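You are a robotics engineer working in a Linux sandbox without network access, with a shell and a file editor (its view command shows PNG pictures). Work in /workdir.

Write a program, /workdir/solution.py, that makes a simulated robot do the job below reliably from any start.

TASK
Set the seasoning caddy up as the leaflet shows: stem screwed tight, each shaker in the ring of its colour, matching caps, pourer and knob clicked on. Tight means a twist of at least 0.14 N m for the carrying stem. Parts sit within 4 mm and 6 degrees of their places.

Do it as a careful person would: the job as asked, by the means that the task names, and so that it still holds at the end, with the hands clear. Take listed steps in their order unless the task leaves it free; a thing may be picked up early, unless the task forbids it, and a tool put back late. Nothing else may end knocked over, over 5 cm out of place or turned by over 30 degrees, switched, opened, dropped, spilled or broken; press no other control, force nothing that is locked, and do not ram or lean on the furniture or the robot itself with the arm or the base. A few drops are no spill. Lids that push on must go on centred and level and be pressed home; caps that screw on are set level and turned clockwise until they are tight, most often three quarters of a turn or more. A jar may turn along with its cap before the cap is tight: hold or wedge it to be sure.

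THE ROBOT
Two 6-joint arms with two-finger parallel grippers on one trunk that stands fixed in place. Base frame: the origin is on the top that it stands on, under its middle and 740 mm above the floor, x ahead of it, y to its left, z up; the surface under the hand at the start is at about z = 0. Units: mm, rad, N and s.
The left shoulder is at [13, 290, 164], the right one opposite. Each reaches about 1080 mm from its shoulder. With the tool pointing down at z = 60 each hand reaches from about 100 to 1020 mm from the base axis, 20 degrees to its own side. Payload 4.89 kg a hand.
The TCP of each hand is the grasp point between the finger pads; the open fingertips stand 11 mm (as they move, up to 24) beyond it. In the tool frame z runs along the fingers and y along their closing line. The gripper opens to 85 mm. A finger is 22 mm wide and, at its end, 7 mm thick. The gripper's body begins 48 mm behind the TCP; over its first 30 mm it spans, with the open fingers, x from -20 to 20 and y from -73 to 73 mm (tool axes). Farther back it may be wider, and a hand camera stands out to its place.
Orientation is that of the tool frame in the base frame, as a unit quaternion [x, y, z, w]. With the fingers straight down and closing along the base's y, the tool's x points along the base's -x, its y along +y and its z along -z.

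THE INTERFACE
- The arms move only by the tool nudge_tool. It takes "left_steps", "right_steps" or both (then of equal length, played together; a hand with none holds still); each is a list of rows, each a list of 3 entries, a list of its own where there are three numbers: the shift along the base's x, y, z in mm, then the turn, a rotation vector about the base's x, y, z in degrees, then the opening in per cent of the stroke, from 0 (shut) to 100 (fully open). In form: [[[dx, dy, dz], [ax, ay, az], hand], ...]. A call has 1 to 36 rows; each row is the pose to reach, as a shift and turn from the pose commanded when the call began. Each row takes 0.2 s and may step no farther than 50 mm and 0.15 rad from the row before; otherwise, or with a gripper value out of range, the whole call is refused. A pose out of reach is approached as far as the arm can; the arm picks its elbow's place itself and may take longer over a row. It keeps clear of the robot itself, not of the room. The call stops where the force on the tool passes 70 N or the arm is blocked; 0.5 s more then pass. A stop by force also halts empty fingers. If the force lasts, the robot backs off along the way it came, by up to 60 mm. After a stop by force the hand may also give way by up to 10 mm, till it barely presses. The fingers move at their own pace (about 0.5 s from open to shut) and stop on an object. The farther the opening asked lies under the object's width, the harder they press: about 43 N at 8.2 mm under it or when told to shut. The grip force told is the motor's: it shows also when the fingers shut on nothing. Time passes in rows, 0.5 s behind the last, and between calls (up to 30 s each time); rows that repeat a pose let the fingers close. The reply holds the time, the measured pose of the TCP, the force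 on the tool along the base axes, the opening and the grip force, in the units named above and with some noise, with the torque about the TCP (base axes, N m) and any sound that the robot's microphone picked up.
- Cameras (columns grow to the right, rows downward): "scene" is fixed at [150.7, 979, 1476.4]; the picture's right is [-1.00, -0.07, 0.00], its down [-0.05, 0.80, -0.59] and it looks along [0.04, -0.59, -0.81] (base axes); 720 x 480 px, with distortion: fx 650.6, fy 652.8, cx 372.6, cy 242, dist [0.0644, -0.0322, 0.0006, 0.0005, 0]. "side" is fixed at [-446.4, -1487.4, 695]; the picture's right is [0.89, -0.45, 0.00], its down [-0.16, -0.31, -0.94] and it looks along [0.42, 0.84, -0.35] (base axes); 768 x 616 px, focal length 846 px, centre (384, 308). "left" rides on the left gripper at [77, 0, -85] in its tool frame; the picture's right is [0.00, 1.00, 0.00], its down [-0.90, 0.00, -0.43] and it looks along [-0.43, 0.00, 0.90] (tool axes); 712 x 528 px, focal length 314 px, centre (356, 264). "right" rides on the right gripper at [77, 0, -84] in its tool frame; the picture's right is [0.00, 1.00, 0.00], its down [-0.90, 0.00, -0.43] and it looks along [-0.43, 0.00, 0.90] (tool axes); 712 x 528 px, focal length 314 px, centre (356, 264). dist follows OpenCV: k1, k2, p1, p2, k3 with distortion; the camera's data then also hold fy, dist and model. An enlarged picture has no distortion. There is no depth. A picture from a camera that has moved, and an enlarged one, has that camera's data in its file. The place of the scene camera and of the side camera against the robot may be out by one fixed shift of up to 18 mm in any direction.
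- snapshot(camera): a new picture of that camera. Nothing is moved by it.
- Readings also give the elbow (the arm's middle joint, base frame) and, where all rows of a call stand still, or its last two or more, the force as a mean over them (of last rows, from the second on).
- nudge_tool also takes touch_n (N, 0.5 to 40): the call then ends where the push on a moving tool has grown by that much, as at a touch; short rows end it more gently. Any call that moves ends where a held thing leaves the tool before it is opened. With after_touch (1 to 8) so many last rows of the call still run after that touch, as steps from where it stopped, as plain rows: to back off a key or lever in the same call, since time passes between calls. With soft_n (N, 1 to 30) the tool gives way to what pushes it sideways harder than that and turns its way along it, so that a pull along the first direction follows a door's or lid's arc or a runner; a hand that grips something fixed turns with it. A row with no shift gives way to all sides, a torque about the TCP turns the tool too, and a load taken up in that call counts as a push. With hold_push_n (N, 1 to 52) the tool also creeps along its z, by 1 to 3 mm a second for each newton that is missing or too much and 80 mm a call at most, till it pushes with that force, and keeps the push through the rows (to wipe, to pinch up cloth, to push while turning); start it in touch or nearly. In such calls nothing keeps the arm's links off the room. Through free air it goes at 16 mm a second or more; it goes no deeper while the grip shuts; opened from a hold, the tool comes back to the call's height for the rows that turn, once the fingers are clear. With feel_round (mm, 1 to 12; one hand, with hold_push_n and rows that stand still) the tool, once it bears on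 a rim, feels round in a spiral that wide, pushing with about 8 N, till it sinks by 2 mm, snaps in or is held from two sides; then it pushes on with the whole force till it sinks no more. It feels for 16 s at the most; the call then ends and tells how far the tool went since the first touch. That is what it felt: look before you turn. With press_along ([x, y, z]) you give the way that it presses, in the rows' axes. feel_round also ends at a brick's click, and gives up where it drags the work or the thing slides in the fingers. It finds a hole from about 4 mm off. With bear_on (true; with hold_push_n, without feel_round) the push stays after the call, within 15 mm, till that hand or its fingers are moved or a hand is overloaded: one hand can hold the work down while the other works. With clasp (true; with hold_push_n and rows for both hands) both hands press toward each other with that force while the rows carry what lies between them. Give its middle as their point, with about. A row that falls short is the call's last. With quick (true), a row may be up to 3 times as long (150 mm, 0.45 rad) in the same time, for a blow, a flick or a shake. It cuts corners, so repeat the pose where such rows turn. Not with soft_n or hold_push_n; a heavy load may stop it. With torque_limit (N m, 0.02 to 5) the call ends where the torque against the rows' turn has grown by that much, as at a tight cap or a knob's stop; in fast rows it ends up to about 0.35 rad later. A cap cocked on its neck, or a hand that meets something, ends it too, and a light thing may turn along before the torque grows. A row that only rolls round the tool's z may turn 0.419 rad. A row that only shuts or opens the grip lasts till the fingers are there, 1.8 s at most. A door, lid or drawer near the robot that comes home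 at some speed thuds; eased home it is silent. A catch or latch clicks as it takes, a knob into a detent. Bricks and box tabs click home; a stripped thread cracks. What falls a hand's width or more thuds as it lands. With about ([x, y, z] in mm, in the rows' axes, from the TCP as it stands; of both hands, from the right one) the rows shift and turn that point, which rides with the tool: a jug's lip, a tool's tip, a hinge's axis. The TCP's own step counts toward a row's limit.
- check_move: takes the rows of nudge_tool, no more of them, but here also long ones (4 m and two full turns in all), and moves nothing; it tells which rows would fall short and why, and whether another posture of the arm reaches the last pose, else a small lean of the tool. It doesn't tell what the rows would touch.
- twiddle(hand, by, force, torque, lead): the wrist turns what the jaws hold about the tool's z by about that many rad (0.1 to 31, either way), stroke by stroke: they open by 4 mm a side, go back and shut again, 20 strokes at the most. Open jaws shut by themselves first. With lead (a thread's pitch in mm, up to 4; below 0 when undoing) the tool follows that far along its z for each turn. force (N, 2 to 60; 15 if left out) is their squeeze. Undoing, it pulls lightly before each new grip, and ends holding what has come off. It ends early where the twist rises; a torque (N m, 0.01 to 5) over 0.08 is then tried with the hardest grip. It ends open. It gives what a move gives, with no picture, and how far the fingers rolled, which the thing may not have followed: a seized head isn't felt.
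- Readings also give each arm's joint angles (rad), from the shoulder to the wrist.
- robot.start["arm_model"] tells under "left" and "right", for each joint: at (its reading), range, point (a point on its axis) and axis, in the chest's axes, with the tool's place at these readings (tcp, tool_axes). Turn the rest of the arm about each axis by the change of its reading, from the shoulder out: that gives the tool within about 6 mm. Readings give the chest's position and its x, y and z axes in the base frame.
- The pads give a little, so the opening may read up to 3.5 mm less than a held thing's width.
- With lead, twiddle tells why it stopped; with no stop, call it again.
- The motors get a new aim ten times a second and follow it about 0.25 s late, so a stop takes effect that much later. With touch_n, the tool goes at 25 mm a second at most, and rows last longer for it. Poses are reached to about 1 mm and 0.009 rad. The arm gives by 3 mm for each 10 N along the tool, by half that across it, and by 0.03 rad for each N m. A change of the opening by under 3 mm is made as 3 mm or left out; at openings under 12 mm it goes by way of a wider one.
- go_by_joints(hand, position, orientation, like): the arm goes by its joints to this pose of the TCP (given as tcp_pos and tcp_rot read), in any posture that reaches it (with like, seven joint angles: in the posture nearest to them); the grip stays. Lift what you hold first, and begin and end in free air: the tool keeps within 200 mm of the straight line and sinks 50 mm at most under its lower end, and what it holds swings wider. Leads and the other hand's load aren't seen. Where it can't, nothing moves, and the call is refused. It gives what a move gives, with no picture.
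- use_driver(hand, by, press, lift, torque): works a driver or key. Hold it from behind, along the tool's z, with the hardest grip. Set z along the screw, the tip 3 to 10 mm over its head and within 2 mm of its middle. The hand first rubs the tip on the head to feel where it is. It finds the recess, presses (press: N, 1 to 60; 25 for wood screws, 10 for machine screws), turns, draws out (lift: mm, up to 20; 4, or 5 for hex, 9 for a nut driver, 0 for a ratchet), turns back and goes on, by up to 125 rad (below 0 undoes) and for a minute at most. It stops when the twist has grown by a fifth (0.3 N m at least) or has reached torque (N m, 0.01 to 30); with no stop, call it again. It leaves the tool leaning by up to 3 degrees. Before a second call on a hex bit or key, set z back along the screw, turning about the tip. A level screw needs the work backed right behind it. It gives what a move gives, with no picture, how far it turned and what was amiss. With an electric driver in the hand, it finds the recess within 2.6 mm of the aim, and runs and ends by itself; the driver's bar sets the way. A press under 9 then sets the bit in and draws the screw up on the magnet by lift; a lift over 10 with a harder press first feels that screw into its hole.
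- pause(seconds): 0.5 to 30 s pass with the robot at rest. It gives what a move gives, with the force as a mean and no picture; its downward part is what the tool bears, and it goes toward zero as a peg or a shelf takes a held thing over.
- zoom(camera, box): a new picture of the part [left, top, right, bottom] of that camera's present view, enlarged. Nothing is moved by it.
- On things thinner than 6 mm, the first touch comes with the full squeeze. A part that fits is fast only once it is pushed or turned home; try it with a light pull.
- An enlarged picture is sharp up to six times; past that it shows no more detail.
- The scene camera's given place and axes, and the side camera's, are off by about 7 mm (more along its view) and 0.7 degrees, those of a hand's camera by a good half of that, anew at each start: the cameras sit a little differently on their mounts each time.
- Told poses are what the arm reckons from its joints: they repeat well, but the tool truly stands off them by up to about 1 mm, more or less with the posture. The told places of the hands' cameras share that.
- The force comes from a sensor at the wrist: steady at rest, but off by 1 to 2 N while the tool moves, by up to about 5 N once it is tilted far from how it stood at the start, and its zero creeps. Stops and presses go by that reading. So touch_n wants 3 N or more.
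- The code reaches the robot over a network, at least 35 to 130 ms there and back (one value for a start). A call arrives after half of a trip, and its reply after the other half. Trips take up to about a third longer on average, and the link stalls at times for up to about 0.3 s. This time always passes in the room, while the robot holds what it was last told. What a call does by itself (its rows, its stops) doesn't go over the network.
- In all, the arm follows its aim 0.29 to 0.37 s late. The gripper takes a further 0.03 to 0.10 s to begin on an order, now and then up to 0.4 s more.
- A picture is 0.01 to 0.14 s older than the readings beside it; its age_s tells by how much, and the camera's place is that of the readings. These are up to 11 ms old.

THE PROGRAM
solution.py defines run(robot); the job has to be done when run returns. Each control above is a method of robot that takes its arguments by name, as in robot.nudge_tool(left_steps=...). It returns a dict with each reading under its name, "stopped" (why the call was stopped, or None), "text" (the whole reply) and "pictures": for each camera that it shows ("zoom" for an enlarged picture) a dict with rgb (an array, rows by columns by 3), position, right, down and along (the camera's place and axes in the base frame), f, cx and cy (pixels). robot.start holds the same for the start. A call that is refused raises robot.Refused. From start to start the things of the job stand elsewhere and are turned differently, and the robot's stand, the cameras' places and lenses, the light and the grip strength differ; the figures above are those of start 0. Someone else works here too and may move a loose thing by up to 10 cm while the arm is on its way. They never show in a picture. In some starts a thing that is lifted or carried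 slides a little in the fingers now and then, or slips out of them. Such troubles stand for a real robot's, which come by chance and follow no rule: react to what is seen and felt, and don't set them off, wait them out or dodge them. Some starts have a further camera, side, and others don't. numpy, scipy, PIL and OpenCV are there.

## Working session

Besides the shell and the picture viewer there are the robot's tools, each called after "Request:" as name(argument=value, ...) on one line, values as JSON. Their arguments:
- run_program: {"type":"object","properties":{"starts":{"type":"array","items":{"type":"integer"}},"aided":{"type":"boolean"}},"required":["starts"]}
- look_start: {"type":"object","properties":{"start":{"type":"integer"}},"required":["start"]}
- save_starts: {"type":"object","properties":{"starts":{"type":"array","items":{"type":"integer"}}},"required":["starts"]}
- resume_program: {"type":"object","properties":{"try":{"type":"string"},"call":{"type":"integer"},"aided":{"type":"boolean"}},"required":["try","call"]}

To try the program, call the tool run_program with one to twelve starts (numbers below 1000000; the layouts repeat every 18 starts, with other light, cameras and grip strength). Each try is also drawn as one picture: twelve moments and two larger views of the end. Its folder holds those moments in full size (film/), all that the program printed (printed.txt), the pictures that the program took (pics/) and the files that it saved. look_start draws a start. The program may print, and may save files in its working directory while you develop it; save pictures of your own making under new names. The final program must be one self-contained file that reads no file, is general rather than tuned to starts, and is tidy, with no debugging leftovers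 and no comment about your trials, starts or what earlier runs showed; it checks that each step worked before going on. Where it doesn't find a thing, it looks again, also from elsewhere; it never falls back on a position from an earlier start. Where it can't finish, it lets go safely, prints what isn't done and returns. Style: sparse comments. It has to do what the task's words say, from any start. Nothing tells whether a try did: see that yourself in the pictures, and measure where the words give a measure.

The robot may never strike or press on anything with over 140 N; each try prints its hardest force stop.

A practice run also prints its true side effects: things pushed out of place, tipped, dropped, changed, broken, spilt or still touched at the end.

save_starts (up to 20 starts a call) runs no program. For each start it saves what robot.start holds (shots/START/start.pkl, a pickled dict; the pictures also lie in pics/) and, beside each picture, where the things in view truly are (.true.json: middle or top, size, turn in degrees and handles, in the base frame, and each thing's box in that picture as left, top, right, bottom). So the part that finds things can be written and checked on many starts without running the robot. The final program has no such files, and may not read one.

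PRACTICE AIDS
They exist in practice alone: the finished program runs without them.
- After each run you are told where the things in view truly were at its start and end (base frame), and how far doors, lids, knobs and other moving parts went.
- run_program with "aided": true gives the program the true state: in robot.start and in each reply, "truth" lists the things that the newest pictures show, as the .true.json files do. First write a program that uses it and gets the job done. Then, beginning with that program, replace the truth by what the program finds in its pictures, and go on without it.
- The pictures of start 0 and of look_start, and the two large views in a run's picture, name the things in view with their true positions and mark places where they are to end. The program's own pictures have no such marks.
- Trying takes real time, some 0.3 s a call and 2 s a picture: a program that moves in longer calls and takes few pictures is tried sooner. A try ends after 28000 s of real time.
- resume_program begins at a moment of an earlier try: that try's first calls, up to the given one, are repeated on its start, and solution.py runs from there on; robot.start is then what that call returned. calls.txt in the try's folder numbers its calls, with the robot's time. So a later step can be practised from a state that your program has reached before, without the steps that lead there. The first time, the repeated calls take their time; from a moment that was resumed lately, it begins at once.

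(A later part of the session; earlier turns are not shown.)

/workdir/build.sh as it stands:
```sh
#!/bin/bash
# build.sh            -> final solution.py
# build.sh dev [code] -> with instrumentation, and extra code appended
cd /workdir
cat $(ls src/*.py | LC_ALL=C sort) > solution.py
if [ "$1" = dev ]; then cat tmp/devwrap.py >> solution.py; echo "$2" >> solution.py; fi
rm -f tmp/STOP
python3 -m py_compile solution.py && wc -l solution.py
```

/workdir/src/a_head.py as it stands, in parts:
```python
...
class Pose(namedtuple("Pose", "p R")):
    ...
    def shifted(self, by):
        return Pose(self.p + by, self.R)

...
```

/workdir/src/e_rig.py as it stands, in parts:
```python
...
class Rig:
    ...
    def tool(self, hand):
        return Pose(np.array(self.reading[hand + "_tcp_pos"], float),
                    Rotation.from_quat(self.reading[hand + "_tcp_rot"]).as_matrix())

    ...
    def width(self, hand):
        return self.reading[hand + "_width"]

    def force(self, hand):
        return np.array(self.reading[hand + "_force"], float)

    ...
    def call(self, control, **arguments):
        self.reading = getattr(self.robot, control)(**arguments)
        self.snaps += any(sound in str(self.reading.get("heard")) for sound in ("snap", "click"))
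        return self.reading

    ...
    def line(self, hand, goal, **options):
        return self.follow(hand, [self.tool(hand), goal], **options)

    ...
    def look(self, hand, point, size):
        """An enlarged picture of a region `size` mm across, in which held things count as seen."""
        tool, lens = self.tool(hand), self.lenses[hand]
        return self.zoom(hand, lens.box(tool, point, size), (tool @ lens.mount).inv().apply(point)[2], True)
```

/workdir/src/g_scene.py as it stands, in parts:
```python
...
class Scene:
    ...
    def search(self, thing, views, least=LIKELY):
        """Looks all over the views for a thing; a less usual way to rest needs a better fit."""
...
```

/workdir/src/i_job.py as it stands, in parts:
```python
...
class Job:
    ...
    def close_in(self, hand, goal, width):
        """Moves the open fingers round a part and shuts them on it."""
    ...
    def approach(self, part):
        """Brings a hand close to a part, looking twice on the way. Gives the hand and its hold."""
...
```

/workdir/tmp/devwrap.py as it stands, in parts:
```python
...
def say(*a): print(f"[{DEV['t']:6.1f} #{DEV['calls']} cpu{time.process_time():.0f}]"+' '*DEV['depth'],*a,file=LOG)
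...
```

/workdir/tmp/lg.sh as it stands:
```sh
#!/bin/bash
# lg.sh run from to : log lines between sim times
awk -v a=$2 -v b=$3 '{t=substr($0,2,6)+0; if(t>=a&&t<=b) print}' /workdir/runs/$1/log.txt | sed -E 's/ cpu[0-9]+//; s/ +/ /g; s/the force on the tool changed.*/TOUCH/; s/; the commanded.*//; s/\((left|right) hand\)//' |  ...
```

```bash
cd /workdir && for s in 73 74 76 77 78 80 81 82 83 84 86 88; do echo "== $s"; grep -B1 "sighting .* cap q" runs/017_start$s/log.txt | grep "~" | sed -E 's/ cpu[0-9]+//; s/ +/ /g' | head -7; done; sed -n 290,300p runs/017_start81/calls.txt | cut -c1-300
```

```text
== 73
[ 486.5 #216] ~ red cap q0.59 d[0.1 1. 1.5] 0.5deg
[ 537.0 #244] ~ black cap q0.59 d[0.2 0.4 2.1] 0.5deg
[ 554.5 #256] ~ black cap q0.60 d[0.4 0.1 1.4] 0.4deg
[ 597.9 #282] ~ yellow cap q0.62 d[-0. -0.2 1.4] 0.9deg
[ 638.8 #307] ~ blue cap q0.62 d[-0.3 0.1 1.2] 0.9deg
== 74
[ 458.4 #209] ~ red cap q0.63 d[-0.7 0.5 1.4] 0.5deg
[ 500.2 #237] ~ black cap q0.61 d[-0.6 -0.3 1.1] 0.4deg
[ 537.5 #261] ~ yellow cap q0.66 d[ 0.4 -0.9 1.5] 0.4deg
[ 575.1 #286] ~ blue cap q0.67 d[-0.9 -0.3 1.6] 0.5deg
== 76
[ 495.4 #227] ~ red cap q0.66 d[0.3 1.3 1. ] 0.5deg
[ 534.7 #253] ~ black cap q0.64 d[0.2 1.1 0.1] 3.6deg
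[ 573.7 #280] ~ yellow cap q0.61 d[ 0.5 -0.8 2.4] 0.6deg
[ 590.4 #292] ~ yellow cap q0.65 d[ 0.7 -0.4 1.4] 0.6deg
[ 630.0 #317] ~ blue cap q0.62 d[-0.8 -0.7 1.1] 0.8deg
== 77
[ 521.8 #231] ~ red cap q0.63 d[-0.3 0.4 1. ] 0.5deg
[ 568.3 #260] ~ black cap q0.68 d[0.1 0.3 0.8] 0.2deg
[ 611.1 #285] ~ yellow cap q0.72 d[-0. 0.2 1.7] 1.0deg
[ 650.9 #310] ~ blue cap q0.68 d[ 0.1 -0.7 1.7] 0.4deg
== 78
[ 539.4 #247] ~ red cap q0.62 d[-0. -0.3 1.1] 0.4deg
[ 579.2 #273] ~ black cap q0.54 d[-0.6 0.7 -1.3] 2.5deg
[ 596.6 #285] ~ black cap q0.67 d[ 0.8 -0.9 1.1] 0.2deg
[ 637.1 #311] ~ yellow cap q0.72 d[-0.5 -0.7 2.4] 0.5deg
[ 657.0 #324] ~ yellow cap q0.69 d[0.7 0.3 3. ] 0.4deg
[ 693.0 #349] ~ blue cap q0.65 d[ 0.1 -0.1 1.1] 0.8deg
== 80
[ 508.3 #229] ~ red cap q0.61 d[0.1 0.5 1.1] 0.4deg
[ 549.7 #255] ~ black cap q0.65 d[1.4 0.6 2.2] 0.4deg
[ 567.2 #267] ~ black cap q0.71 d[1.1 1.3 1. ] 0.3deg
[ 604.2 #292] ~ yellow cap q0.72 d[-0.1 1.4 1.5] 0.2deg
[ 639.4 #313] ~ blue cap q0.69 d[-0.1 0.5 1.2] 0.3deg
== 81
[ 471.4 #210] ~ red cap q0.60 d[0.1 0.8 2.1] 0.8deg
[ 489.1 #222] ~ red cap q0.66 d[0.3 0.9 1.1] 0.8deg
[ 529.5 #247] ~ black cap q0.65 d[-0.8 -0.2 0.7] 0.6deg
[ 574.0 #273] ~ yellow cap q0.68 d[ 0. -0.7 0.5] 0.6deg
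[ 613.6 #298] ~ blue cap q0.64 d[ 0.2 -0.4 2.5] 1.0deg
[ 633.3 #312] ~ blue cap q0.68 d[0.6 0.2 2.4] 0.9deg
[ 783.9 #402] ~ blue cap q0.72 d[0.8 0.5 2.6] 1.9deg
== 82
[ 521.1 #232] ~ red cap q0.62 d[0.2 0.7 0.9] 0.2deg
[ 595.2 #272] ~ black cap q0.63 d[-0.8 -0.5 1.5] 0.3deg
[ 633.9 #297] ~ yellow cap q0.60 d[-0.9 -0.6 1.6] 0.6deg
[ 670.2 #322] ~ blue cap q0.68 d[ 0.3 -0.3 1.4] 0.6deg
== 83
[ 497.8 #225] ~ red cap q0.68 d[0.5 0.2 1. ] 0.2deg
[ 538.9 #251] ~ black cap q0.62 d[-0.9 -0.7 1.5] 0.5deg
[ 580.3 #276] ~ yellow cap q0.68 d[ 0.8 -0.1 1.4] 0.5deg
[ 621.9 #302] ~ blue cap q0.74 d[-0.7 -1.5 1.1] 0.9deg
== 84
[ 478.8 #219] ~ red cap q0.75 d[-0.3 -0.5 0.8] 2.4deg
[ 520.6 #245] ~ black cap q0.62 d[-0.4 -0.6 2.2] 0.3deg
[ 537.3 #257] ~ black cap q0.67 d[-0.7 -0.5 1.2] 0.3deg
[ 582.8 #283] ~ yellow cap q0.70 d[-0.4 -1. 1.6] 0.4deg
[ 624.9 #309] ~ blue cap q0.72 d[-0.3 -0. 2.2] 0.4deg
[ 644.6 #323] ~ blue cap q0.74 d[-0.2 -0.1 2.1] 0.4deg
[ 838.8 #441] ~ blue cap q0.73 d[ 0. -0.3 2.6] 1.4deg
== 86
[ 484.9 #209] ~ red cap q0.63 d[ 0.3 -0.6 0.7] 0.1deg
[ 548.3 #248] ~ black cap q0.62 d[-0.2 0.1 2.4] 0.4deg
[ 569.1 #262] ~ black cap q0.64 d[-0.1 1.2 2.3] 0.2deg
[ 609.3 #289] ~ yellow cap q0.69 d[-0.5 0.2 1.4] 0.7deg
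[ 646.2 #314] ~ blue cap q0.69 d[-0.1 -0.3 1.1] 0.5deg
== 88
[ 486.6 #219] ~ red cap q0.75 d[0.2 0.1 1.1] 0.9deg
[ 531.5 #246] ~ black cap q0.62 d[0.5 0.2 1.9] 0.2deg
[ 548.8 #258] ~ black cap q0.70 d[0.8 0.3 1.4] 0.2deg
[ 590.0 #283] ~ yellow cap q0.69 d[-0.4 0. 2.4] 0.6deg
[ 606.9 #295] ~ yellow cap q0.71 d[-0.4 0.7 1.4] 0.4deg
[ 649.1 #321] ~ blue cap q0.64 d[0.9 0.5 2.5] 0.5deg
[ 664.0 #331] ~ blue cap q0.67 d[1. 0.9 1.4] 0.4deg
290 602.3 s nudge_tool
291 603.4 s nudge_tool
292 606.0 s nudge_tool
293 607.4 s nudge_tool
294 608.7 s nudge_tool
295 610.0 s nudge_tool
296 611.3 s nudge_tool
297 613.6 s nudge_tool
298 613.6 s zoom
299 615.1 s nudge_tool
300 616.4 s nudge_tool
```

```bash
cd /workdir && tmp/lg.sh 017_start81 470 575 170 | grep -v "~\|aim\|access"
```

```text
[ 471.4 #210] sighting red cap q0.60 True views1
[ 471.4 #210] press red cap
[ 481.7 #216] . r {'touch_n': 4} pos[197.2, 97.8, 116.2] F[0.4, 0.6, 1.7] w13.9 row 14 : TOUCH
[ 483.0 #217] lean right [ -0. -0. -12.] -> z116.0 F[-0.4 -0.5 10.1]
[ 484.3 #218] lean right [ -0. -0. -12.] -> z115.5 F[-1. -1.3 20.2]
[ 485.7 #219] . r {} pos[197.1, 98.1, 114.4] F[-1.6, -3.7, 27.0] w14.5 snap
[ 485.7 #219] lean right [ -0. -0. -12.] -> z114.4 F[-1.6 -3.7 27. ]
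[ 487.0 #220] lean right [-2. -4.3 25.3] -> z114.7 F[0.8 0.7 6.1]
[ 489.1 #222] sighting red cap q0.66 True views1
[ 489.1 #222] pick black cap
[ 503.8 #231] . r {'touch_n': 6} pos[495.9, -235.4, 30.1] F[0.5, 0.6, 0.2] w68.3 
[ 507.7 #233] place black cap
[ 522.0 #241] . r {'touch_n': 4} pos[248.7, 55.2, 102.9] F[-0.1, 0.3, 1.8] w43.9 row 10 : TOUCH
[ 523.4 #242] lean right [ -0. -0. -12.] -> z102.3 F[-0.6 -0.8 10.7]
[ 524.7 #243] . r {} pos[248.6, 55.8, 101.3] F[-1.2, -1.4, 18.6] w43.9 snap
[ 524.7 #243] lean right [ -0. -0. -12.] -> z101.3 F[-1.2 -1.4 18.6]
[ 526.0 #244] lean right [-1.1 -1.7 16.8] -> z101.4 F[0.5 0.3 3.3]
[ 526.0 #244] insert black cap short 1.5 side [ 0.3 -0.2]
[ 529.5 #247] sighting black cap q0.65 True views1
[ 529.5 #247] pick yellow cap
[ 545.5 #256] . r {'touch_n': 6} pos[625.0, -312.6, 27.4] F[1.1, 0.4, 1.1] w68.0 
[ 548.8 #258] place yellow cap
[ 565.2 #266] . r {'touch_n': 4} pos[147.2, 35.1, 104.2] F[1.0, -0.3, 2.7] w43.9 row 10 : TOUCH
[ 566.5 #267] lean right [ -0. -0. -12.] -> z104.1 F[ 0.4 -2.7 9.4]
[ 567.9 #268] lean right [ -0. -0. -12.] -> z103.8 F[-1.9 -3.9 18.5]
[ 569.2 #269] . r {} pos[148.3, 36.9, 103.0] F[-0.9, -5.0, 20.0] w43.9 snap
[ 569.2 #269] lean right [-0. -0. -5.2] -> z103.0 F[-0.9 -5. 20. ]
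[ 570.6 #270] lean right [-1.9 -4.7 17.3] -> z102.7 F[ 0.8 -1.2 5.9]
[ 570.6 #270] insert yellow cap short 0.3 side [0.8 0.2]
[ 574.0 #273] sighting yellow cap q0.68 True views1
[ 574.0 #273] pick blue cap
```

```bash
cd /workdir && cat > tmp/hook_pull.py <<'EOF'
RESUME=('017_start81',312)
def HOOK(job):
    rig=job.rig
    part=[p for p in job.scene.parts if p.name=='blue cap'][0]
    hand,hold=job.approach(part)
    job.close_in(hand, part.pose @ hold.pose, hold.width)
    say('gripped',rig.tool(hand).p,rig.force(hand),rig.width(hand))
    rig.call('pause',seconds=1); say('rest',rig.force(hand))
    for k in range(4):
        rig.line(hand, rig.tool(hand).shifted(3*Z), pace=1.5)
        rig.call('pause',seconds=1); say('lift',rig.tool(hand).p,rig.force(hand),rig.width(hand))
    rig.look(hand, part.middle, 160)
    raise KeyboardInterrupt
EOF
./build.sh dev "$(cat tmp/hook_pull.py)"
```

```text
2038 solution.py
```

Request:
resume_program(try="017_start81", call=312)

```text
start 81: the program ran to its end; ended at 666 s after 21 calls; force stops 0; side effects: sc salt cap is still touched; picture: runs/018_start81/film.png
truly, at the start (base frame, mm): caddy block middle [262.0, -7.0, 22.0], turned -39.0 degrees; paprika shaker middle [314.0, 236.0, 45.0], turned -96.0 degrees; pepper shaker middle [481.0, 90.0, 37.0], turned 115.0 degrees; garlic shaker middle [318.0, 316.0, 45.0], turned -96.0 degrees; salt shaker middle [204.0, 250.0, 45.0], turned 43.0 degrees; oil cruet middle [589.0, 285.0, 55.0], turned 89.0 degrees; measuring scoop middle [364.0, 416.0, 21.0], turned 94.0 degrees; red cap middle [234.0, -316.0, 16.0], turned -171.0 degrees; black cap middle [491.0, -237.0, 12.0], turned -156.0 degrees; yellow cap middle [634.0, -319.0, 8.0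], turned 46.0 degrees; blue cap middle [371.0, -308.0, 16.0], turned 78.0 degrees; oil pourer middle [479.0, -110.0, 11.0], turned -9.0 degrees; carrying stem middle [423.0, -220.0, 70.0], turned -90.0 degrees; wooden knob middle [177.0, -228.0, 17.0], turned 112.0 degrees; caddy leaflet middle [646.0, 2.0, 133.0], turned -86.0 degrees; cap board middle [353.0, -300.0, 13.0], turned -90.0 degrees
truly, at the end (base frame, mm): caddy block middle [262.0, -7.0, 22.0], turned -39.0 degrees; paprika shaker middle [197.0, 97.0, 49.0], turned -135.0 degrees; pepper shaker middle [249.0, 54.0, 49.0], turned -16.0 degrees; garlic shaker middle [155.0, 44.0, 49.0], turned -167.0 degrees; salt shaker middle [208.0, 2.0, 60.0], turned -26.0 degrees; oil cruet middle [589.0, 285.0, 55.0], turned 89.0 degrees; measuring scoop middle [364.0, 416.0, 21.0], turned 94.0 degrees; red cap middle [197.0, 97.0, 83.0], turned -116.0 degrees; black cap middle [249.0, 54.0, 83.0], turned -121.0 degrees; yellow cap middle [155.0, 44.0, 83.0], turned 128.0 degrees; blue cap middle [208.0, 2.0, 96.0], turned 129.0 degrees; oil pourer middle [479.0, -110.0, 11.0], turned -9.0 degrees; carrying stem middle [284.0, 1.0, 94.0], turned -48.0 degrees; wooden knob middle [284.0, 1.0, 161.0], turned 117.0 degrees; shaker board middle [323.0, 316.0, 4.0], turned -96.0 degrees; cap board middle [353.0, -300.0, 13.0], turned -90.0 degrees
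```

```bash
cd /workdir; tmp/lg.sh 018_start81 0 2000 170 | tail -20
```

```text
[ 0.0 #312] access blue cap left w44 op68 tilt0 lean0
[ 650.4 #322] . l {'touch_n': 6} pos[207.7, 1.6, 101.9] F[0.5, 0.4, 0.5] w68.3 
[ 652.4 #323] gripped [207.7 1.6 102.3] [-0.3 1.1 3.1] 43.9
[ 653.9 #324] . r {'seconds': 1} pos[27.0, -208.1, 515.8] F[1.1, 0.2, 0.2] w13.5 
[ 653.9 #324] rest [-0.2 1. 2.8]
[ 657.0 #326] . r {'seconds': 1} pos[27.0, -208.1, 515.8] F[0.9, 0.0, 0.0] w13.5 
[ 657.0 #326] lift [207.7 1.7 104.2] [ 0.2 0.5 -0.9] 43.9
[ 660.1 #328] . r {'seconds': 1} pos[27.0, -208.1, 515.8] F[1.1, 0.3, 0.1] w13.5 
[ 660.1 #328] lift [207.6 1.8 107.2] [ 0.2 0. -1.4] 43.9
[ 663.2 #330] . r {'seconds': 1} pos[27.0, -208.1, 515.8] F[1.1, -0.3, 0.2] w13.5 
[ 663.2 #330] lift [207.5 1.7 110.4] [ 0.3 0.4 -1.7] 43.9
[ 666.3 #332] . r {'seconds': 1} pos[27.0, -208.1, 515.8] F[0.7, -0.3, 0.2] w13.5 
[ 666.3 #332] lift [207.5 1.9 113.6] [ 0. 0.4 -1.2] 43.9
[ 666.3 #333] STOPPED
```

```bash
cd /workdir
cat > tmp/snaps.py <<'EOF'
import re,glob,sys,collections
rows=collections.defaultdict(list)
for f in sorted(glob.glob('runs/01[367]_start*/log.txt')):
    run=f.split('/')[1]; step=None; lastF=0; peak=0; 
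    for l in open(f):
        m=re.search(r'\] *(place|press|pick) ([a-z ]+)$',l.strip())
        if m: step=(m[1],m[2]); lastF=0; 
        if m and m[1]=='place': peak=0
        m=re.search(r'lean \w+ \[(.*?)\] -> z[\d.]+ F\[(.*?)\]',l)
        if m:
            lastF=float(m[2].split()[2]); peak=max(peak,lastF)
        if l.rstrip().endswith('snap') and step:
            m=re.search(r'F\[(.*?)\] w([\d.]+)',l); F=float(m[1].split(',')[2])
            kind='cap' if 'cap' in step[1] else step[1]
            rows[run].append(f"{kind[:4]}{'P' if step[0]=='press' else ''}:{lastF:.0f}>{F:.0f}"+(f"(REL pk{peak:.0f})" if F<3 and lastF<8 else ''))
for r,v in rows.items(): print(r[:3],r[9:],' '.join(v))
EOF
python3 tmp/snaps.py
```

```text
013 36 knob:7>16 capP:18>24 capP:19>24 capP:17>23 cap:23>3
013 37 knobP:19>25 cap:18>19 cap:9>14 capP:18>24 cap:8>16 pour:18>20
013 38 knob:18>18 capP:25>32 cap:18>18 cap:17>17 capP:24>34 pour:5>10
013 39 knob:7>15
013 40 knobP:17>24 cap:8>17 cap:8>16 capP:17>21 cap:17>18 pour:9>16
013 41 knobP:17>24
013 43 knob:0>1(REL pk0) capP:18>24 capP:25>33 capP:24>32 cap:8>16 pour:18>21
013 46 knobP:18>24 capP:18>24 capP:22>30 capP:18>25 cap:8>16 pour:7>12
013 47 knob:9>16
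013 48 knobP:18>26 cap:8>16 cap:7>15 capP:18>23 cap:8>16 pour:12>16
013 50 knob:18>18 cap:20>20 capP:25>34 cap:9>19 cap:8>17 pour:8>14
013 51 knob:8>17 capP:24>32 capP:25>34 cap:8>17 capP:19>25
016 54 knob:10>16 capP:20>28 capP:21>29 cap:10>19 cap:10>20 pour:18>21
016 57 knob:9>17 capP:16>23 capP:18>25 cap:3>-0(REL pk20) capP:19>26 pour:9>17
016 59 knob:11>19
016 60 knob:18>20 cap:10>19 cap:4>1(REL pk21) cap:20>20 cap:10>18 pour:17>18
016 61 knob:11>19 cap:3>0(REL pk21) capP:20>28 cap:10>19 cap:11>20 pourP:18>22
016 62 knob:9>18 cap:10>18 capP:20>27 cap:11>19 capP:21>28 pourP:18>34
016 63 knob:10>15 cap:10>16 cap:10>19 cap:11>18 cap:10>18
016 65 knob:0>10 capP:19>27 capP:21>29 capP:20>28 cap:12>20 pour:17>20
016 67 knob:9>18 cap:8>16 cap:9>17 cap:9>17 cap:9>17 pourP:18>25
016 69 knobP:11>19 capP:20>27 cap:11>20 cap:11>20 cap:11>19 pourP:26>34
016 70 knob:10>18 cap:10>18 cap:10>18 cap:10>18 cap:4>0(REL pk20) pourP:17>24
016 71 knob:9>18 cap:9>17 capP:19>27 capP:19>26 capP:20>28 pourP:18>25
017 73 knob:10>18 cap:10>18 capP:20>28 cap:9>18 cap:10>20 pour:9>15
017 74 knob:20>21 cap:8>17 cap:18>19 cap:10>16 cap:10>18 pourP:10>18
017 76 knob:10>18 cap:12>21 cap:10>18 capP:20>28 cap:10>18 pourP:19>27
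017 77 knob:10>19 cap:17>19 cap:10>16 cap:10>17 cap:10>16 pourP:9>16
017 78 knob:10>19 cap:11>19 capP:19>28 cap:2>-1(REL pk23) cap:11>20 pourP:18>25
017 80 knob:0>2(REL pk0) cap:10>18 capP:19>27 cap:10>19 cap:10>19 pourP:19>26
017 81 knob:11>18 capP:20>27 cap:11>19 cap:18>20 cap:4>1(REL pk21) pour:10>17
017 82 knob:10>19 cap:11>18 cap:20>20 cap:10>18 cap:11>18 pourP:9>16
017 83 knob:0>8 cap:12>19 cap:10>18 cap:10>19 cap:19>22 pourP:19>26
017 84 knob:0>8 cap:20>19 capP:21>28 cap:10>19 cap:4>1(REL pk21) pourP:17>24
017 86 knob:10>19 cap:10>14 cap:4>0(REL pk20) cap:20>20 cap:11>17 pour:10>14
017 88 knobP:9>18 cap:15>18 capP:19>27 capP:20>28 capP:20>29 pourP:17>24
```

```bash
cd /workdir && cat src/f_parts.py src/h_plan.py
```

```text
# ---------------------------------------------------------------- the things of the job

Hold = namedtuple("Hold", "pose width cost drag", defaults=[None])
TOP, SIDE, BOTTOM = 0, 90, 180
ROUND = tuple(range(0, 360, 15))


def holds(point, width, reach, pitch, cost=0.0, spins=ROUND, leans=None):
    """Tool poses in a part's frame that pinch `point`, the fingertips' corners passing it by `reach`."""
    point = point * Z if np.isscalar(point) else np.array(point, float)
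    leans = leans or (0, 15, -15, 30, -30, 45, -45)[:7 if pitch == SIDE else 5]
    found = []
    for spin, lean, roll in itertools.product(spins, leans, (0, np.pi) if pitch == SIDE else (0,)):
        R = turn(Z * spin * DEG) @ turn(Y * (pitch + lean) * DEG) @ DOWN @ turn(Z * roll)
        bite = (reach - 11 * abs(np.sin(lean * DEG))) / np.cos(lean * DEG)
        if bite > 1:
            found.append(Hold(Pose(point + (bite - tip(width)) * R[:, 2], R), width, cost + abs(lean) / 15))
    return found


def end_holds(length):
    """Holds that pinch a lying part end to end."""
    return [Hold(at(length / 2 * Z, spin * DEG) @ Pose(0 * Z, turn(X * side * np.pi / 2))
                 @ at((off, 0, 8 - tip(length))), length, 6 + abs(off) / 3)
            for spin, side, off in itertools.product(ROUND, (1, -1), (0, 6, -6))]


class Thing:
    """Something on the table. `tilts` are the ways in which it may rest, in degrees, the likeliest first."""

    def __init__(self, name, shape, tilts=(0,), sites=None, yaws=(-180, 180)):
        self.name, self.shape, self.tilts, self.sites, self.yaws = name, shape, tilts, sites, yaws
        self.pose, self.lost, self.seated, self.hand = None, True, False, None
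        self.doubts, self.sought = [], False

    @property
    def middle(self):
        return self.pose.apply(self.shape.middle)


class Part(Thing):
    """A thing that goes onto `base` at `seat` (in the block's frame), first meeting it `entry` mm higher.
    Fingertips press it home at `crown`."""

    def __init__(self, name, shape, tilts, base, seat, entry, fastening, grips, crown=None):
        super().__init__(name, shape, tilts)
        self.base, self.seat, self.entry, self.fastening, self.holds = base, at(seat), entry, fastening, grips
        self.crown = np.array(crown or (0, 0, shape.top), float)
        self.in_hand, self.origin, self.done = None, None, False
        self.tries, self.misses, self.used = 0, 0, []
        self.skin = cKDTree(np.vstack([solid.skin(2.0)[:, :3] for solid in shape.solids]))

    @property
    def rolls(self):
        return self.shape.round and abs(self.pose.axis[2]) < 0.5

    def upright(self, in_hand):
        """Whether it can be put in its place when it sits like this in the tool's frame."""
        return angle(in_hand.axis, -Z) < (5 if self.fastening == "screw" else 40) * DEG


def caddy_parts(block):
    """The parts in the order of the leaflet."""
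    usual = (0, 90, 180, 70, 110, 20)
    stem = Part("stem", STEM, (0, 88), block, (*STUD, 32), 12, "screw",
                holds(100, 24.6, 10, TOP) + holds(50, 16, 7.5, SIDE) + holds(35, 16, 7.5, SIDE, 1))
    knob = Part("knob", KNOB, usual, stem, (*STUD, 144), 12, "click",
                holds(23.5, 38, 10, TOP) + holds(23.5, 38, 14, SIDE) + holds(0, 24, 8, SIDE) + holds(6, 24, 6, BOTTOM))
    grips = (holds(50, 44, 9, TOP) + holds(18, 44, 16, SIDE) + holds(47, 44, 16, SIDE, 1) + holds(10, 44, 12, BOTTOM)
             + end_holds(74))
    shakers = [Part(f"{colour} shaker", shaker_shape(colour), usual, block, (*ring, FLOOR), 18, None, grips)
               for colour, ring in RINGS.items()]
    grips = holds(9.5, 44, 6.5, TOP) + holds(7, 44, 12, SIDE) + holds(6.5, 44, 6.5, BOTTOM)
    caps = [Part(f"{colour} cap", cap_shape(colour), (0, 20, 180, 160, 90), shaker, (*ring, 74.8), 11, "click", grips)
            for (colour, ring), shaker in zip(RINGS.items(), shakers)]
    cruet = Part("cruet", CRUET, usual, block, (*CRUET_WELL, FLOOR), 18, None,
                 holds(101, 24, 9, TOP) + holds(40, 50, 18, SIDE) + holds(58, 50, 18, SIDE, 1)
                 + holds(25, 50, 18, SIDE, 1) + holds(12, 50, 14, BOTTOM))
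    grips = holds(23.5, 21, 5.5, TOP) + holds(28.5, 21, 7, SIDE, 2) + holds(3.5, 12.6, 8.7, SIDE, 2, leans=(30,))
    for height, reach, cost in ((2.5, 7, 0), (0, 7, 1), (2.5, 4.5, 3)):
        grips += holds(height, 12.6, reach, SIDE, cost, leans=(0, 15, -15, -30))
    pourer = Part("pourer", POURER, (90, 75, 105, 0), cruet, (*CRUET_WELL, 106), 16, "click", grips, (0, 0, 27.5))
    beside_handle = [spin for spin in ROUND if abs(np.sin(spin * DEG)) < 0.6]
    grips = holds(26, 32, 4.5, TOP, 2, beside_handle) + holds(8, 32, 8, BOTTOM)
    for x in (35, 50, 62):
        grips += holds((x, 0, 28), 12, 6, TOP, x / 50, (0, 180)) + holds((x, 0, 24), 12, 6, BOTTOM, 0, (0, 180))
    for side, roll in itertools.product((1, -1), (0, np.pi)):
        R = turn(X * side * np.pi / 2) @ turn(Z * roll)
        grips.append(Hold(Pose(16 * Z + (12 - tip(32)) * R[:, 2], R), 32, 0))
    scoop = Part("scoop", SCOOP, (0, 180, 90, -90), block, (*CUP_WELL, FLOOR), 18, None, grips, (38, 0, 31.5))
    return [stem, knob, *shakers, *caps, cruet, pourer, scoop]


# ---------------------------------------------------------------- choosing holds and poses

HOVER, RELEASE, PRESSING, ROLLING, DRAG = 55.0, 11.0, 14.0, 4.0, 36.0
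DETOUR = 30.0


def back(pose, by):
    return pose @ at((0, 0, -by))


def tilt(tool):
    return angle(tool.axis, -Z) / DEG


def cheapest(options, rest):
    """The least total cost and its option. `options` are pairs of a first cost and an option."""
    best = np.inf, None
    for cost, option in sorted(options, key=first):
        if cost >= best[0]:
            break
        best = min(best, (cost + rest(option), option), key=first)
    return best


def shortage(room, wanted):
    return np.inf if room < 1 else max(wanted - room, 0) ** 2 / 15


class Planner:
    """Chooses among the ways to take, pass and place a part; after failures the choice is varied."""

    def __init__(self, scene):
        self.scene, self.rig = scene, scene.rig

    def effort(self, hand, tool, part):
        q = self.rig.arms[hand].joints(tool)
        if q is None:
            return np.inf
        roll = 0.15 * abs(q[5] - self.rig.joints(hand)[5]) + 2 * max(abs(q[5]) - 2.5, 0)
        barred = any(np.linalg.norm(tool.p - pose.p) < 25 and angle(tool.axis, pose.axis) < 10 * DEG
                     for pose in self.rig.barred[hand])
        return (tilt(tool) / 20) ** 2 + roll + 40 * barred + self.rig.rng.uniform(0, min(part.tries, 4))

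    def crowding(self, hand, tool, width, opening):
        """A cost for how near the hand comes to other things on its way to a pose."""
        wide = gripper_balls(opening)
        if any(self.rig.room_at(hand, tool, held) < 0.8 for held in (wide, gripper_balls(width))):
            return np.inf
        way = back(tool, 12), back(tool, 45), back(tool, 80), tool.shifted(50 * Z)
        return shortage(min(self.rig.room_at(hand, pose, wide) for pose in way), 13)

    def blindness(self, hand, tool, points, screens):
        return 5 * screened((tool @ self.rig.lenses[hand].mount).p, points, screens).mean()

    def standoff(self, hand, tool):
        """A clear pose behind the given one from which to look at it."""
        held = self.rig.hand_balls(hand)
        return max((back(tool, by) for by in (130, 100, 80)),
                   key=lambda pose: min(self.rig.room_at(hand, pose, held), 18))

    def placing(self, hand, part, in_hand, width, seat):
        """The cost and tool pose with which a part is best put at `seat`."""
        screens, rim = self.scene.screens(part, part.base), seat.apply(circle(25, part.entry, step=10)[:, :3])
        tools = [seat @ at(yaw=spin * DEG) @ in_hand.inv() for spin in (ROUND if part.shape.round else (0,))]
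        carried = np.vstack([gripper_balls(width), moved(in_hand, part.shape.balls)])

        def rest(tool):
            cost = self.crowding(hand, tool.shifted(1.5 * Z), width, width + RELEASE)
            if cost < np.inf:
                cost += shortage(self.rig.room_at(hand, tool.shifted((part.entry + HOVER) * Z), carried), 13)
                cost += self.blindness(hand, tool.shifted((part.entry + 6) * Z), rim, screens)
            return cost

        return cheapest([(self.effort(hand, tool, part), tool) for tool in tools], rest)

    def pressing(self, part, width):
        """The hand and pose that set the fingertips on a seated part's crown."""
        crown = (self.scene.block.pose @ part.seat).apply(part.crown)
        tools = [back(pointing_down(crown, spin * DEG), tip(width)) for spin in ROUND]
        _, choice = cheapest([(self.effort(hand, tool, part) + np.linalg.norm(self.rig.tool(hand).p - tool.p) / 100,
                               (hand, tool)) for hand in HANDS for tool in tools],
                             lambda option: self.crowding(*option, width, width))
        if choice is None:
            raise Trouble(f"no hand can reach the {part.name}")
        return choice

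    def takeovers(self, part, in_hand, width):
        """Costs and holds with which the other hand can take a held part by its top."""
        giver = np.vstack([moved(back(in_hand.inv(), by), gripper_balls(width + RELEASE * wider))
                           for by, wider in ((0, 0), (0, 1), (20, 1))])
        found = []
        for hold in part.holds:
            if part.upright(hold.pose.inv()):
                taker = np.vstack([moved(back(hold.pose, by), gripper_balls(hold.width + 20 * wider))
                                   for by, wider in ((0, 0), (0, 1), (25, 1))])
                spread = angle(hold.pose.axis, in_hand.inv().axis) / DEG
                cost = shortage(gap(giver, taker), 8) + 1.5 * hold.cost + max(spread - 90, 0) / 20
                if cost < np.inf and self.fits(part, hold, hold.width + 20):
                    found.append((cost, hold))
        return sorted(found, key=first)

    def fits(self, part, hold, opening):
        fingers = np.vstack([moved(back(hold.pose, by), gripper_balls(opening)) for by in (0, 15)]
                            + [moved(hold.pose, gripper_balls(hold.width + 4))])
        return (part.skin.query(fingers[:, :3])[0] > fingers[:, 3]).all()

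    def grasp(self, part):
        """The hand, hold and opening with which a loose part is best taken."""
        seat, screens = self.scene.block.pose @ part.seat, self.scene.screens(part)
        skin, later = part.pose.apply(part.shape.skin[::25, :3]), {}

        def onward(hand, hold):
            in_hand = hold.pose.inv()
            key = hand, hold.width, *np.round(np.r_[in_hand.p, 10 * in_hand.axis, in_hand.R[0] * (not part.shape.round)])
            if key not in later:
                later[key] = (self.placing(hand, part, in_hand, hold.width, seat)[0] if part.upright(in_hand)
                              else min((cost for cost, _ in self.takeovers(part, in_hand, hold.width)), default=np.inf))
            return min(later[key], DETOUR)

        def rest(option):
            hand, hold, opening = option
            tool = part.pose @ hold.pose
            cost = self.crowding(hand, tool, hold.width, opening) if self.fits(part, hold, opening) else np.inf
            if cost < np.inf:
                cost += onward(hand, hold) + self.blindness(hand, back(tool, 45), skin, screens)
            return cost

        options = []
        for hand, hold in itertools.product(HANDS, part.holds):
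            tool = part.pose @ hold.pose
            if tilt(tool) < 52:
                cost = (self.effort(hand, tool, part) + hold.cost + 8 * (not part.upright(hold.pose.inv()))
                        + np.linalg.norm(tool.p - self.rig.arms[hand].origin) / 150
                        + 3 * sum(hold is used for used in part.used))
                options += [(cost + extra, (hand, hold, min(hold.width + by, STROKE)))
                            for by, extra in ((24, 0), (14, 2), (8, 6))]
        return cheapest(options, rest)[1]

    def rolling(self, part):
        """The hand, hold and opening with which the fingertips draw a low part toward the open."""
        rig, skin = self.rig, part.pose.apply(part.shape.skin[:, :3])
        ridge = skin[skin[:, 2] > skin[:, 2].max() - 1].mean(0)
        heading = np.arctan2(part.pose.axis[1], part.pose.axis[0])
        body, columns = moved(part.pose, part.shape.balls), np.vstack([arm.column for arm in rig.arms.values()])
        options = []
        for yaw in heading + np.radians((90, -90) if part.rolls else ROUND[::2]):
            way = turn(Z * yaw)[:, 0]
            ahead, open_air = body + np.r_[DRAG / 2 * way + 2 * Z, 0], balls(ridge + 50 * way + 20 * Z, 60)
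            if min(rig.room_gap(ahead, -np.inf), gap(ahead, columns)) > 0:
                hemmed = -min(rig.room_gap(open_air, -np.inf), gap(open_air, columns) - 30, 0) / 3
                for hand, lean, spin in itertools.product(HANDS, (0, 15, 30), (0, np.pi)):
                    R = turn(Z * yaw) @ turn(Y * lean * DEG)
                    tool = Pose(ridge - DRAG / 4 * way, R) @ pointing_down((-11 * (lean > 0), 0, tip(ROLLING)), spin)
                    hold = Hold(part.pose.inv() @ tool, ROLLING, 0, DRAG * way)
                    options.append((hemmed + self.effort(hand, tool, part), (hand, hold, ROLLING)))

        def rest(option):
            hand, hold, _ = option
            tool = part.pose @ hold.pose
            return sum(self.crowding(hand, pose, ROLLING, ROLLING) for pose in (tool, tool.shifted(hold.drag)))

        return cheapest(options, rest)[1] if np.ptp(skin[:, 2]) < 56 else None

    def access(self, part):
        """How to take a part, or how to draw it clear first where it is hemmed in."""
        grasp = self.grasp(part)
        if grasp:
            hand, hold, opening = grasp
            if opening > hold.width + 10 and self.crowding(hand, part.pose @ hold.pose, hold.width, opening) < 7:
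                return grasp
        return (not grasp or part.tries % 3 < 2) and self.rolling(part) or grasp

    def resting_place(self, part):
        """The poses of a held part and its tool on a free spot: best upright, else as it lay, else as it is held."""
        scene, width = self.scene, self.rig.width(part.hand)
        spots = np.vstack([part.origin.apply(part.shape.middle)]
                          + [board.pose.apply(grid((-60, 60), (-60, 60), (0, 0), step=30))
                             for board in scene.known(scene.boards)])
        others = np.vstack([scene.screens(part), moved(scene.block.pose, BLOCK.balls), self.rig.collars])
        spot = max(spots, key=lambda spot: min(gap(balls(spot, 0), others), 110) - np.linalg.norm(spot - part.middle) / 20)
        ground, options = scene.ground(spot[None, :2])[0], []
        for cost, attitude in ((0, np.eye(3)), (10, part.origin.R), (20, DOWN @ part.in_hand.R)):
            for yaw in ROUND[::2]:
                R = turn(Z * yaw * DEG) @ attitude
                pose = Pose(np.r_[(spot - R @ part.shape.middle)[:2], ground - (part.shape.skin[:, :3] @ R[2]).min()], R)
                tool = pose @ part.in_hand.inv()
                options.append((cost + self.effort(part.hand, tool, part), (pose, tool)))
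        _, choice = cheapest(options, lambda option: min(
            self.crowding(part.hand, option[1].shifted(4 * Z), width, width + RELEASE), 50))
        if choice is None:
            raise Trouble(f"there is no place for the {part.name}")
        return choice

    def meeting(self, part):
        """The giver's pose and the taker's hold for passing a part to the other hand."""
        rig, giver, taker = self.rig, part.hand, OTHER[part.hand]
        across = Y * (-1 if giver == "left" else 1)
        options = []
        for cost, hold in self.takeovers(part, part.in_hand, rig.width(giver))[:10]:
            relative = part.in_hand @ hold.pose
            for _ in range(120):
                middle = Z + relative.axis + rig.rng.normal(0, 0.2, 3)
                level = Rotation.align_vectors([across, -Z], [unit(Z - relative.axis), unit(middle)])[0].as_matrix()
                pose = Pose(rig.rng.uniform((300, -200, 170), (540, 200, 400)), turn(rig.rng.normal(0, 0.4, 3)) @ level)
                efforts = self.effort(giver, pose, part) + self.effort(taker, pose @ relative, part)
                options.append((cost + efforts / 4 + pose.p[2] / 80, (pose, hold)))

        def rest(option):
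            pose, hold = option
            goal, held = pose @ part.in_hand @ hold.pose, gripper_balls(hold.width + 20)
            rooms = [rig.room_at(giver, tool, rig.hand_balls(giver)) for tool in (pose, back(pose, 60))]
            rooms += [rig.room_at(taker, tool, held) for tool in (goal, back(goal, 80))]
            if min(rooms) > 0:
                for a, b in ((pose, goal), (back(pose, 60), goal), (pose, back(goal, 80))):
                    qa, qb = rig.arms[giver].joints(a), rig.arms[taker].joints(b)
                    rooms += [gap(np.vstack(rig.arms[giver].links(qa)), rig.body(taker, qb, held)) - 20,
                              gap(np.vstack(rig.arms[taker].links(qb)), rig.body(giver, qa)) - 20]
            return shortage(min(rooms) - 8, 15)

        return cheapest(options, rest)[1]
```

```bash
cd /workdir && cat src/g_scene.py
```

```text
# ---------------------------------------------------------------- keeping track of the table

SURE, LIKELY, FAINT = 0.45, 0.33, 0.2
STATIONS = [(380, 260, 0), (330, 170, 90), (260, 150, 175), (400, 400, -90)]
FAR_STATIONS = [(470, 480, -150), (300, 560, -60), (220, 60, 20), (500, 330, 130), (400, 60, -120)]
TILES = (0, 30, 356, 294), (356, 30, 712, 294)


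def pointing_down(point, yaw):
    return at(point, yaw) @ Pose(0 * Z, DOWN)


def levelled(pose):
    """The same pose of a round thing, with its x axis level."""
    x = unit(np.cross(pose.axis, Z)) if abs(pose.axis[2]) < 0.998 else unit(X - pose.axis * pose.axis[0])
    return Pose(pose.p, np.array([x, np.cross(pose.axis, x), pose.axis]).T)


class Scene:
    """Where the things are, as far as the pictures have told."""

    def __init__(self, rig):
        self.rig = rig
        self.leaflet = Thing("leaflet", LEAFLET, (60,), grid((620, 620), (-160, 160), step=160), (-115, -65))
        self.block = Thing("block", BLOCK)
        self.boards = [Thing("board", shape, (0,), grid((330, 330), sorted((200 * side, 440 * side)), step=120),
                             (-135, -45)) for shape, side in ((BOARD, 1), (PEG_BOARD, -1))]
        self.parts = caddy_parts(self.block)

    def known(self, things, but=()):
        for part in self.parts:
            if part.hand:
                part.pose = self.rig.tool(part.hand) @ part.in_hand
            elif part.seated:
                part.pose = self.block.pose @ part.seat
        return [thing for thing in things if thing.pose is not None and thing not in but]

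    def ground(self, places):
        heights = np.zeros(len(places))
        for thing in self.known([self.block, *self.boards]):
            slab = thing.shape.solids[0]
            heights[slab.contains(thing.pose.inv().apply(np.c_[places, np.full(len(places), 4)]))] = slab.high[2]
        return heights

    def lay(self, thing, pose):
        """Takes a fit as a thing's pose; a loose part cannot lie in the ground."""
        depth = self.ground(pose.apply(thing.shape.middle)[None, :2])[0] - pose.apply(thing.shape.skin[:, :3])[:, 2].min()
        thing.pose = pose.shifted(depth * Z) if isinstance(thing, Part) and 0 < depth < 3 else pose

    def rested(self, part):
        """The pose in which a part would come to rest on the ground."""
        middle, skin = part.middle, part.pose.apply(part.shape.skin[:, :3])
        slopes = grid((-12, 12), (-12, 12), step=0.5) * DEG
        lifts = (self.ground(skin[:, :2]) - skin[:, 2] - slopes @ (skin - middle)[:, :2].T).max(1)
        best = np.argmin(lifts + np.hypot(*slopes.T))
        R = swing(Z, unit(np.r_[-slopes[best], 1]))
        return Pose(middle + lifts[best] * Z + R @ (part.pose.p - middle), R @ part.pose.R)

    def screens(self, *but):
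        return np.vstack([NO_BALLS] + [moved(thing.pose, thing.shape.balls)
                                       for thing in self.known([self.leaflet, *self.parts], but) if not thing.lost])

    def map_room(self, *but):
        """Gives the arms their obstacles."""
        things = self.known([self.leaflet, self.block, *self.boards, *self.parts], but)
        self.rig.room = cKDTree(np.vstack([[1e4, 0, 0]] + [thing.pose.apply(thing.shape.skin[:, :3])
                                                           for thing in things if not thing.hand]))

    def match(self, thing, views, coloured=True):
        on_block = thing is not self.block and not thing.hand and self.ground(thing.middle[None, :2])[0] == DECK
        return Match(thing.shape, views, self.screens(thing), DECK - 1 if on_block else -np.inf,
                     0.4 if coloured and not thing.hand else 1)

    def check(self, thing, views, needed=FAINT):
        """Follows a thing in some views, or marks it as lost. Gives the quality of the fit."""
        part = isinstance(thing, Part)
        turns = np.outer(range(-20, 21, 5) if part else (-2, 0, 2), Z * DEG)
        quality, pose = self.match(thing, views).track(thing.pose, (12, 12, 0), turns, RESTING if part else FLAT)
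        thing.lost, thing.sought = quality < needed, False
        if quality > LIKELY:
            self.lay(thing, pose)
        return quality

    def examine(self, part, views):
        """Checks a part in close views, also for whether it rests in another way than was thought."""
        quality = self.check(part, views)
        if part.seated:
            return
        if quality < SURE and part.tries:
            self.search(part, views, max(1.1 * quality, LIKELY))
        match = self.match(part, views, coloured=False)
        if part.shape.round:
            flipped = match.around(part.pose @ Pose(part.shape.top * Z, DOWN), (6, 6, 0))
            quality, pose = match.best(flipped, RESTING, keep=1)
            if quality > max(match.support(part.pose), SURE):
                self.lay(part, pose)
        else:
            pose = match.refine(self.rested(part), (3, 2, 1.5, 1, 0.7), FLAT)
            if match.support(pose) > 0.8 * match.support(part.pose):
                part.pose = pose

    def sunk(self, part, views):
        """The best fit of a part that has fallen into its place or into a well of the block."""
        match = Match(part.shape, views, self.screens(part), DECK - 1)
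        spots = [part.seat.shifted(4 * Z)]
        if part.shape.round and part.shape.top > 25:
            spots += [at((*well, FLOOR + 4)) for well in (*RINGS.values(), CRUET_WELL)]
        return match.best([match.around(self.block.pose @ spot, (3, 3, 6))[0] for spot in spots], FREE / 2, keep=4)

    def search(self, thing, views, least=LIKELY):
        """Looks all over the views for a thing; a less usual way to rest needs a better fit."""
        match, part = Match(thing.shape, views, self.screens(thing)), isinstance(thing, Part)
        batches = [slice(5), slice(5, 14)] if thing.sites is None else [thing.sites]
        best, handled = (least, None), part and thing.origin is not None

        def rated(quality, pose, weight):
            places = thing.doubts if pose else ()
            doubts = sum(np.linalg.norm(pose.apply(thing.shape.middle) - place) < 15 for place in places)
            return quality * weight * 0.85 ** doubts, pose

        if handled:
            best = max(best, rated(*self.sunk(thing, views), 0.9), key=first)
        for tilts, weight in ((thing.tilts[:2], 1), (thing.tilts[2:], 0.85)):
            for sites, lean in itertools.product(batches, tilts):
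                if best[1] is None or part and (best[0] < SURE or handled and sites is batches[0]):
                    trials = match.resting(lean * DEG, self.ground if part else bare_table, sites,
                                           np.radians(thing.yaws))
                    best = max(best, rated(*match.best(trials, FREE if part else FLAT), weight), key=first)
        if best[1]:
            thing.lost = False
            self.lay(thing, best[1])
            if handled:
                off = (self.block.pose @ thing.seat).inv() @ thing.pose
                thing.seated = np.hypot(*off.p[:2]) < 4 and abs(off.p[2]) < thing.entry and angle(off.axis, Z) < 8 * DEG
        return best[0]

    def loose(self):
        """The parts that lie about, those first that are easiest to tell."""
        return sorted((part for part in self.parts if not part.seated and not part.hand),
                      key=lambda part: (part.shape.paint[0][0] == "metal" or part.shape is POURER,
                                        part.shape.size < 60, part.shape.paint[0][0] == "black"))

    def refresh(self, views, aimed=None):
        """Checks the block and the loose parts, and searches these views for those that have gone."""
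        things = [thing for thing in (self.block, *self.loose()) if not thing.lost]
        for thing in things:
            if thing is aimed:
                self.check(thing, views, LIKELY)
            elif self.match(thing, views).shown(thing.pose) > (0.3 if thing is self.block else 0.75):
                self.check(thing, views, LIKELY if thing is self.block else FAINT)
        self.find([thing for thing in things if thing.lost], views, SURE)

    def find(self, things, views, least=LIKELY):
        for thing in things:
            for view in views:
                view.hide(self.screens(*self.parts) if thing is self.block else self.screens())
            self.search(thing, views, least)
        self.map_room()

    def missing(self):
        return [thing for thing in (self.block, *self.loose()) if thing.lost]

    def scan(self, hand, station, offset=0 * Z):
        x, y, yaw = station
        side = 1 if hand == "left" else -1
        try:
            self.rig.travel(hand, pointing_down(offset + (x, side * y, 400), -side * yaw * DEG))
        except Trouble:
            return []
        return [self.rig.zoom(hand, tile, 520) for tile in TILES]

    def vantages(self, hand, point, height, count):
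        """Clear tool poses over a point that look at it from well different sides."""
        held, found = self.rig.hand_balls(hand), []
        now = np.arctan2(*-self.rig.tool(hand).R[1::-1, 0])
        for yaw in now + np.radians([0, 170, -170, 90, -90, 130, -130, 45, -45]):
            pose = pointing_down([*point[:2], height], yaw) @ at((-20, 0, 0))
            if all(pose.R[:, 0] @ other.R[:, 0] < 0.3 for other in found) and self.rig.room_at(hand, pose, held) > 20:
                found.append(pose)
        return found[:count]

    def overlook(self, point, height, size):
        """Two views of a point from above, by the nearest hand that has room there."""
        rig, views = self.rig, []
        for hand in sorted(HANDS, key=lambda hand: np.linalg.norm(rig.tool(hand).p - point)):
            for pose in () if views else self.vantages(hand, point, height, 2):
                rig.travel(hand, pose)
                views.append(rig.look(hand, point, size))
        return views

    def tune(self, hand, views):
        """Calibrates a hand's camera on the block, from high views and from close ones."""
        rig, lens = self.rig, self.rig.lenses[hand]
        views = [view for view in views if view.lens is lens
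                 and view.sees(self.block.pose.apply(BLOCK.marks[:, :3])).mean() > 0.5]
        close = []
        for pose in self.vantages(hand, self.block.middle, 200, 3):
            rig.travel(hand, pose)
            close.append(rig.look(hand, self.block.middle, 260))
        pose, agreeing = calibrate(lens, close + views, self.block.pose)
        if sum(view in agreeing for view in close) < 2:
            lens.error = at()
            raise Trouble("the views of the block disagree")
        self.block.pose = pose

    def explore(self, offset):
        rig = self.rig
        views = [view for hand in HANDS for station in STATIONS for view in self.scan(hand, station, offset)]
        for lens in rig.lenses.values():
            colours = np.vstack([view.image[::8, ::8].reshape(-1, 3) + 1.0 for view in views if view.lens is lens])
            lens.gain = 1 / np.median(colours / colours.mean(1, keepdims=True), 0).astype(np.float32)
        self.search(self.leaflet, views, 0.25)
        for view in views:
            view.hide(self.screens())
        self.block.lost = True
        self.search(self.block, views, 0.04)
        if self.block.lost:
            raise Trouble("the block is not in sight")
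        self.map_room()
        for hand in HANDS[::-1]:
            self.tune(hand, views)
        for thing in (self.leaflet, *self.boards):
            self.search(thing, views, 0.25)
        self.find(self.missing(), views)
        rig.floor = CLOTH_TOP

    def seek(self, thing):
        """Looks from one station after another, the nearest first, until a thing is found."""
        last = self.block.middle if thing.pose is None else thing.middle
        stations = [(hand, station) for hand in HANDS for station in STATIONS + FAR_STATIONS]
        stations.sort(key=lambda s: np.hypot(s[1][0] - last[0], s[1][1] * (1 if s[0] == "left" else -1) - last[1])
                      + 150 * (s[1] in FAR_STATIONS))
        self.rig.floor, views = UNSEEN_TOP, []
        offset = self.rig.rng.uniform(-25, 25, 3)
        for count, (hand, station) in enumerate(stations, 1):
            views += self.scan(hand, station, offset)
            if count in (2, 4, 8, 13, len(stations)):
                self.find(self.missing(), views, LIKELY if count > 2 else SURE)
                if not thing.lost:
                    break
        self.rig.floor = CLOTH_TOP
        thing.sought = True
        if thing.lost:
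            raise Trouble(f"the {thing.name} is not in sight")
```

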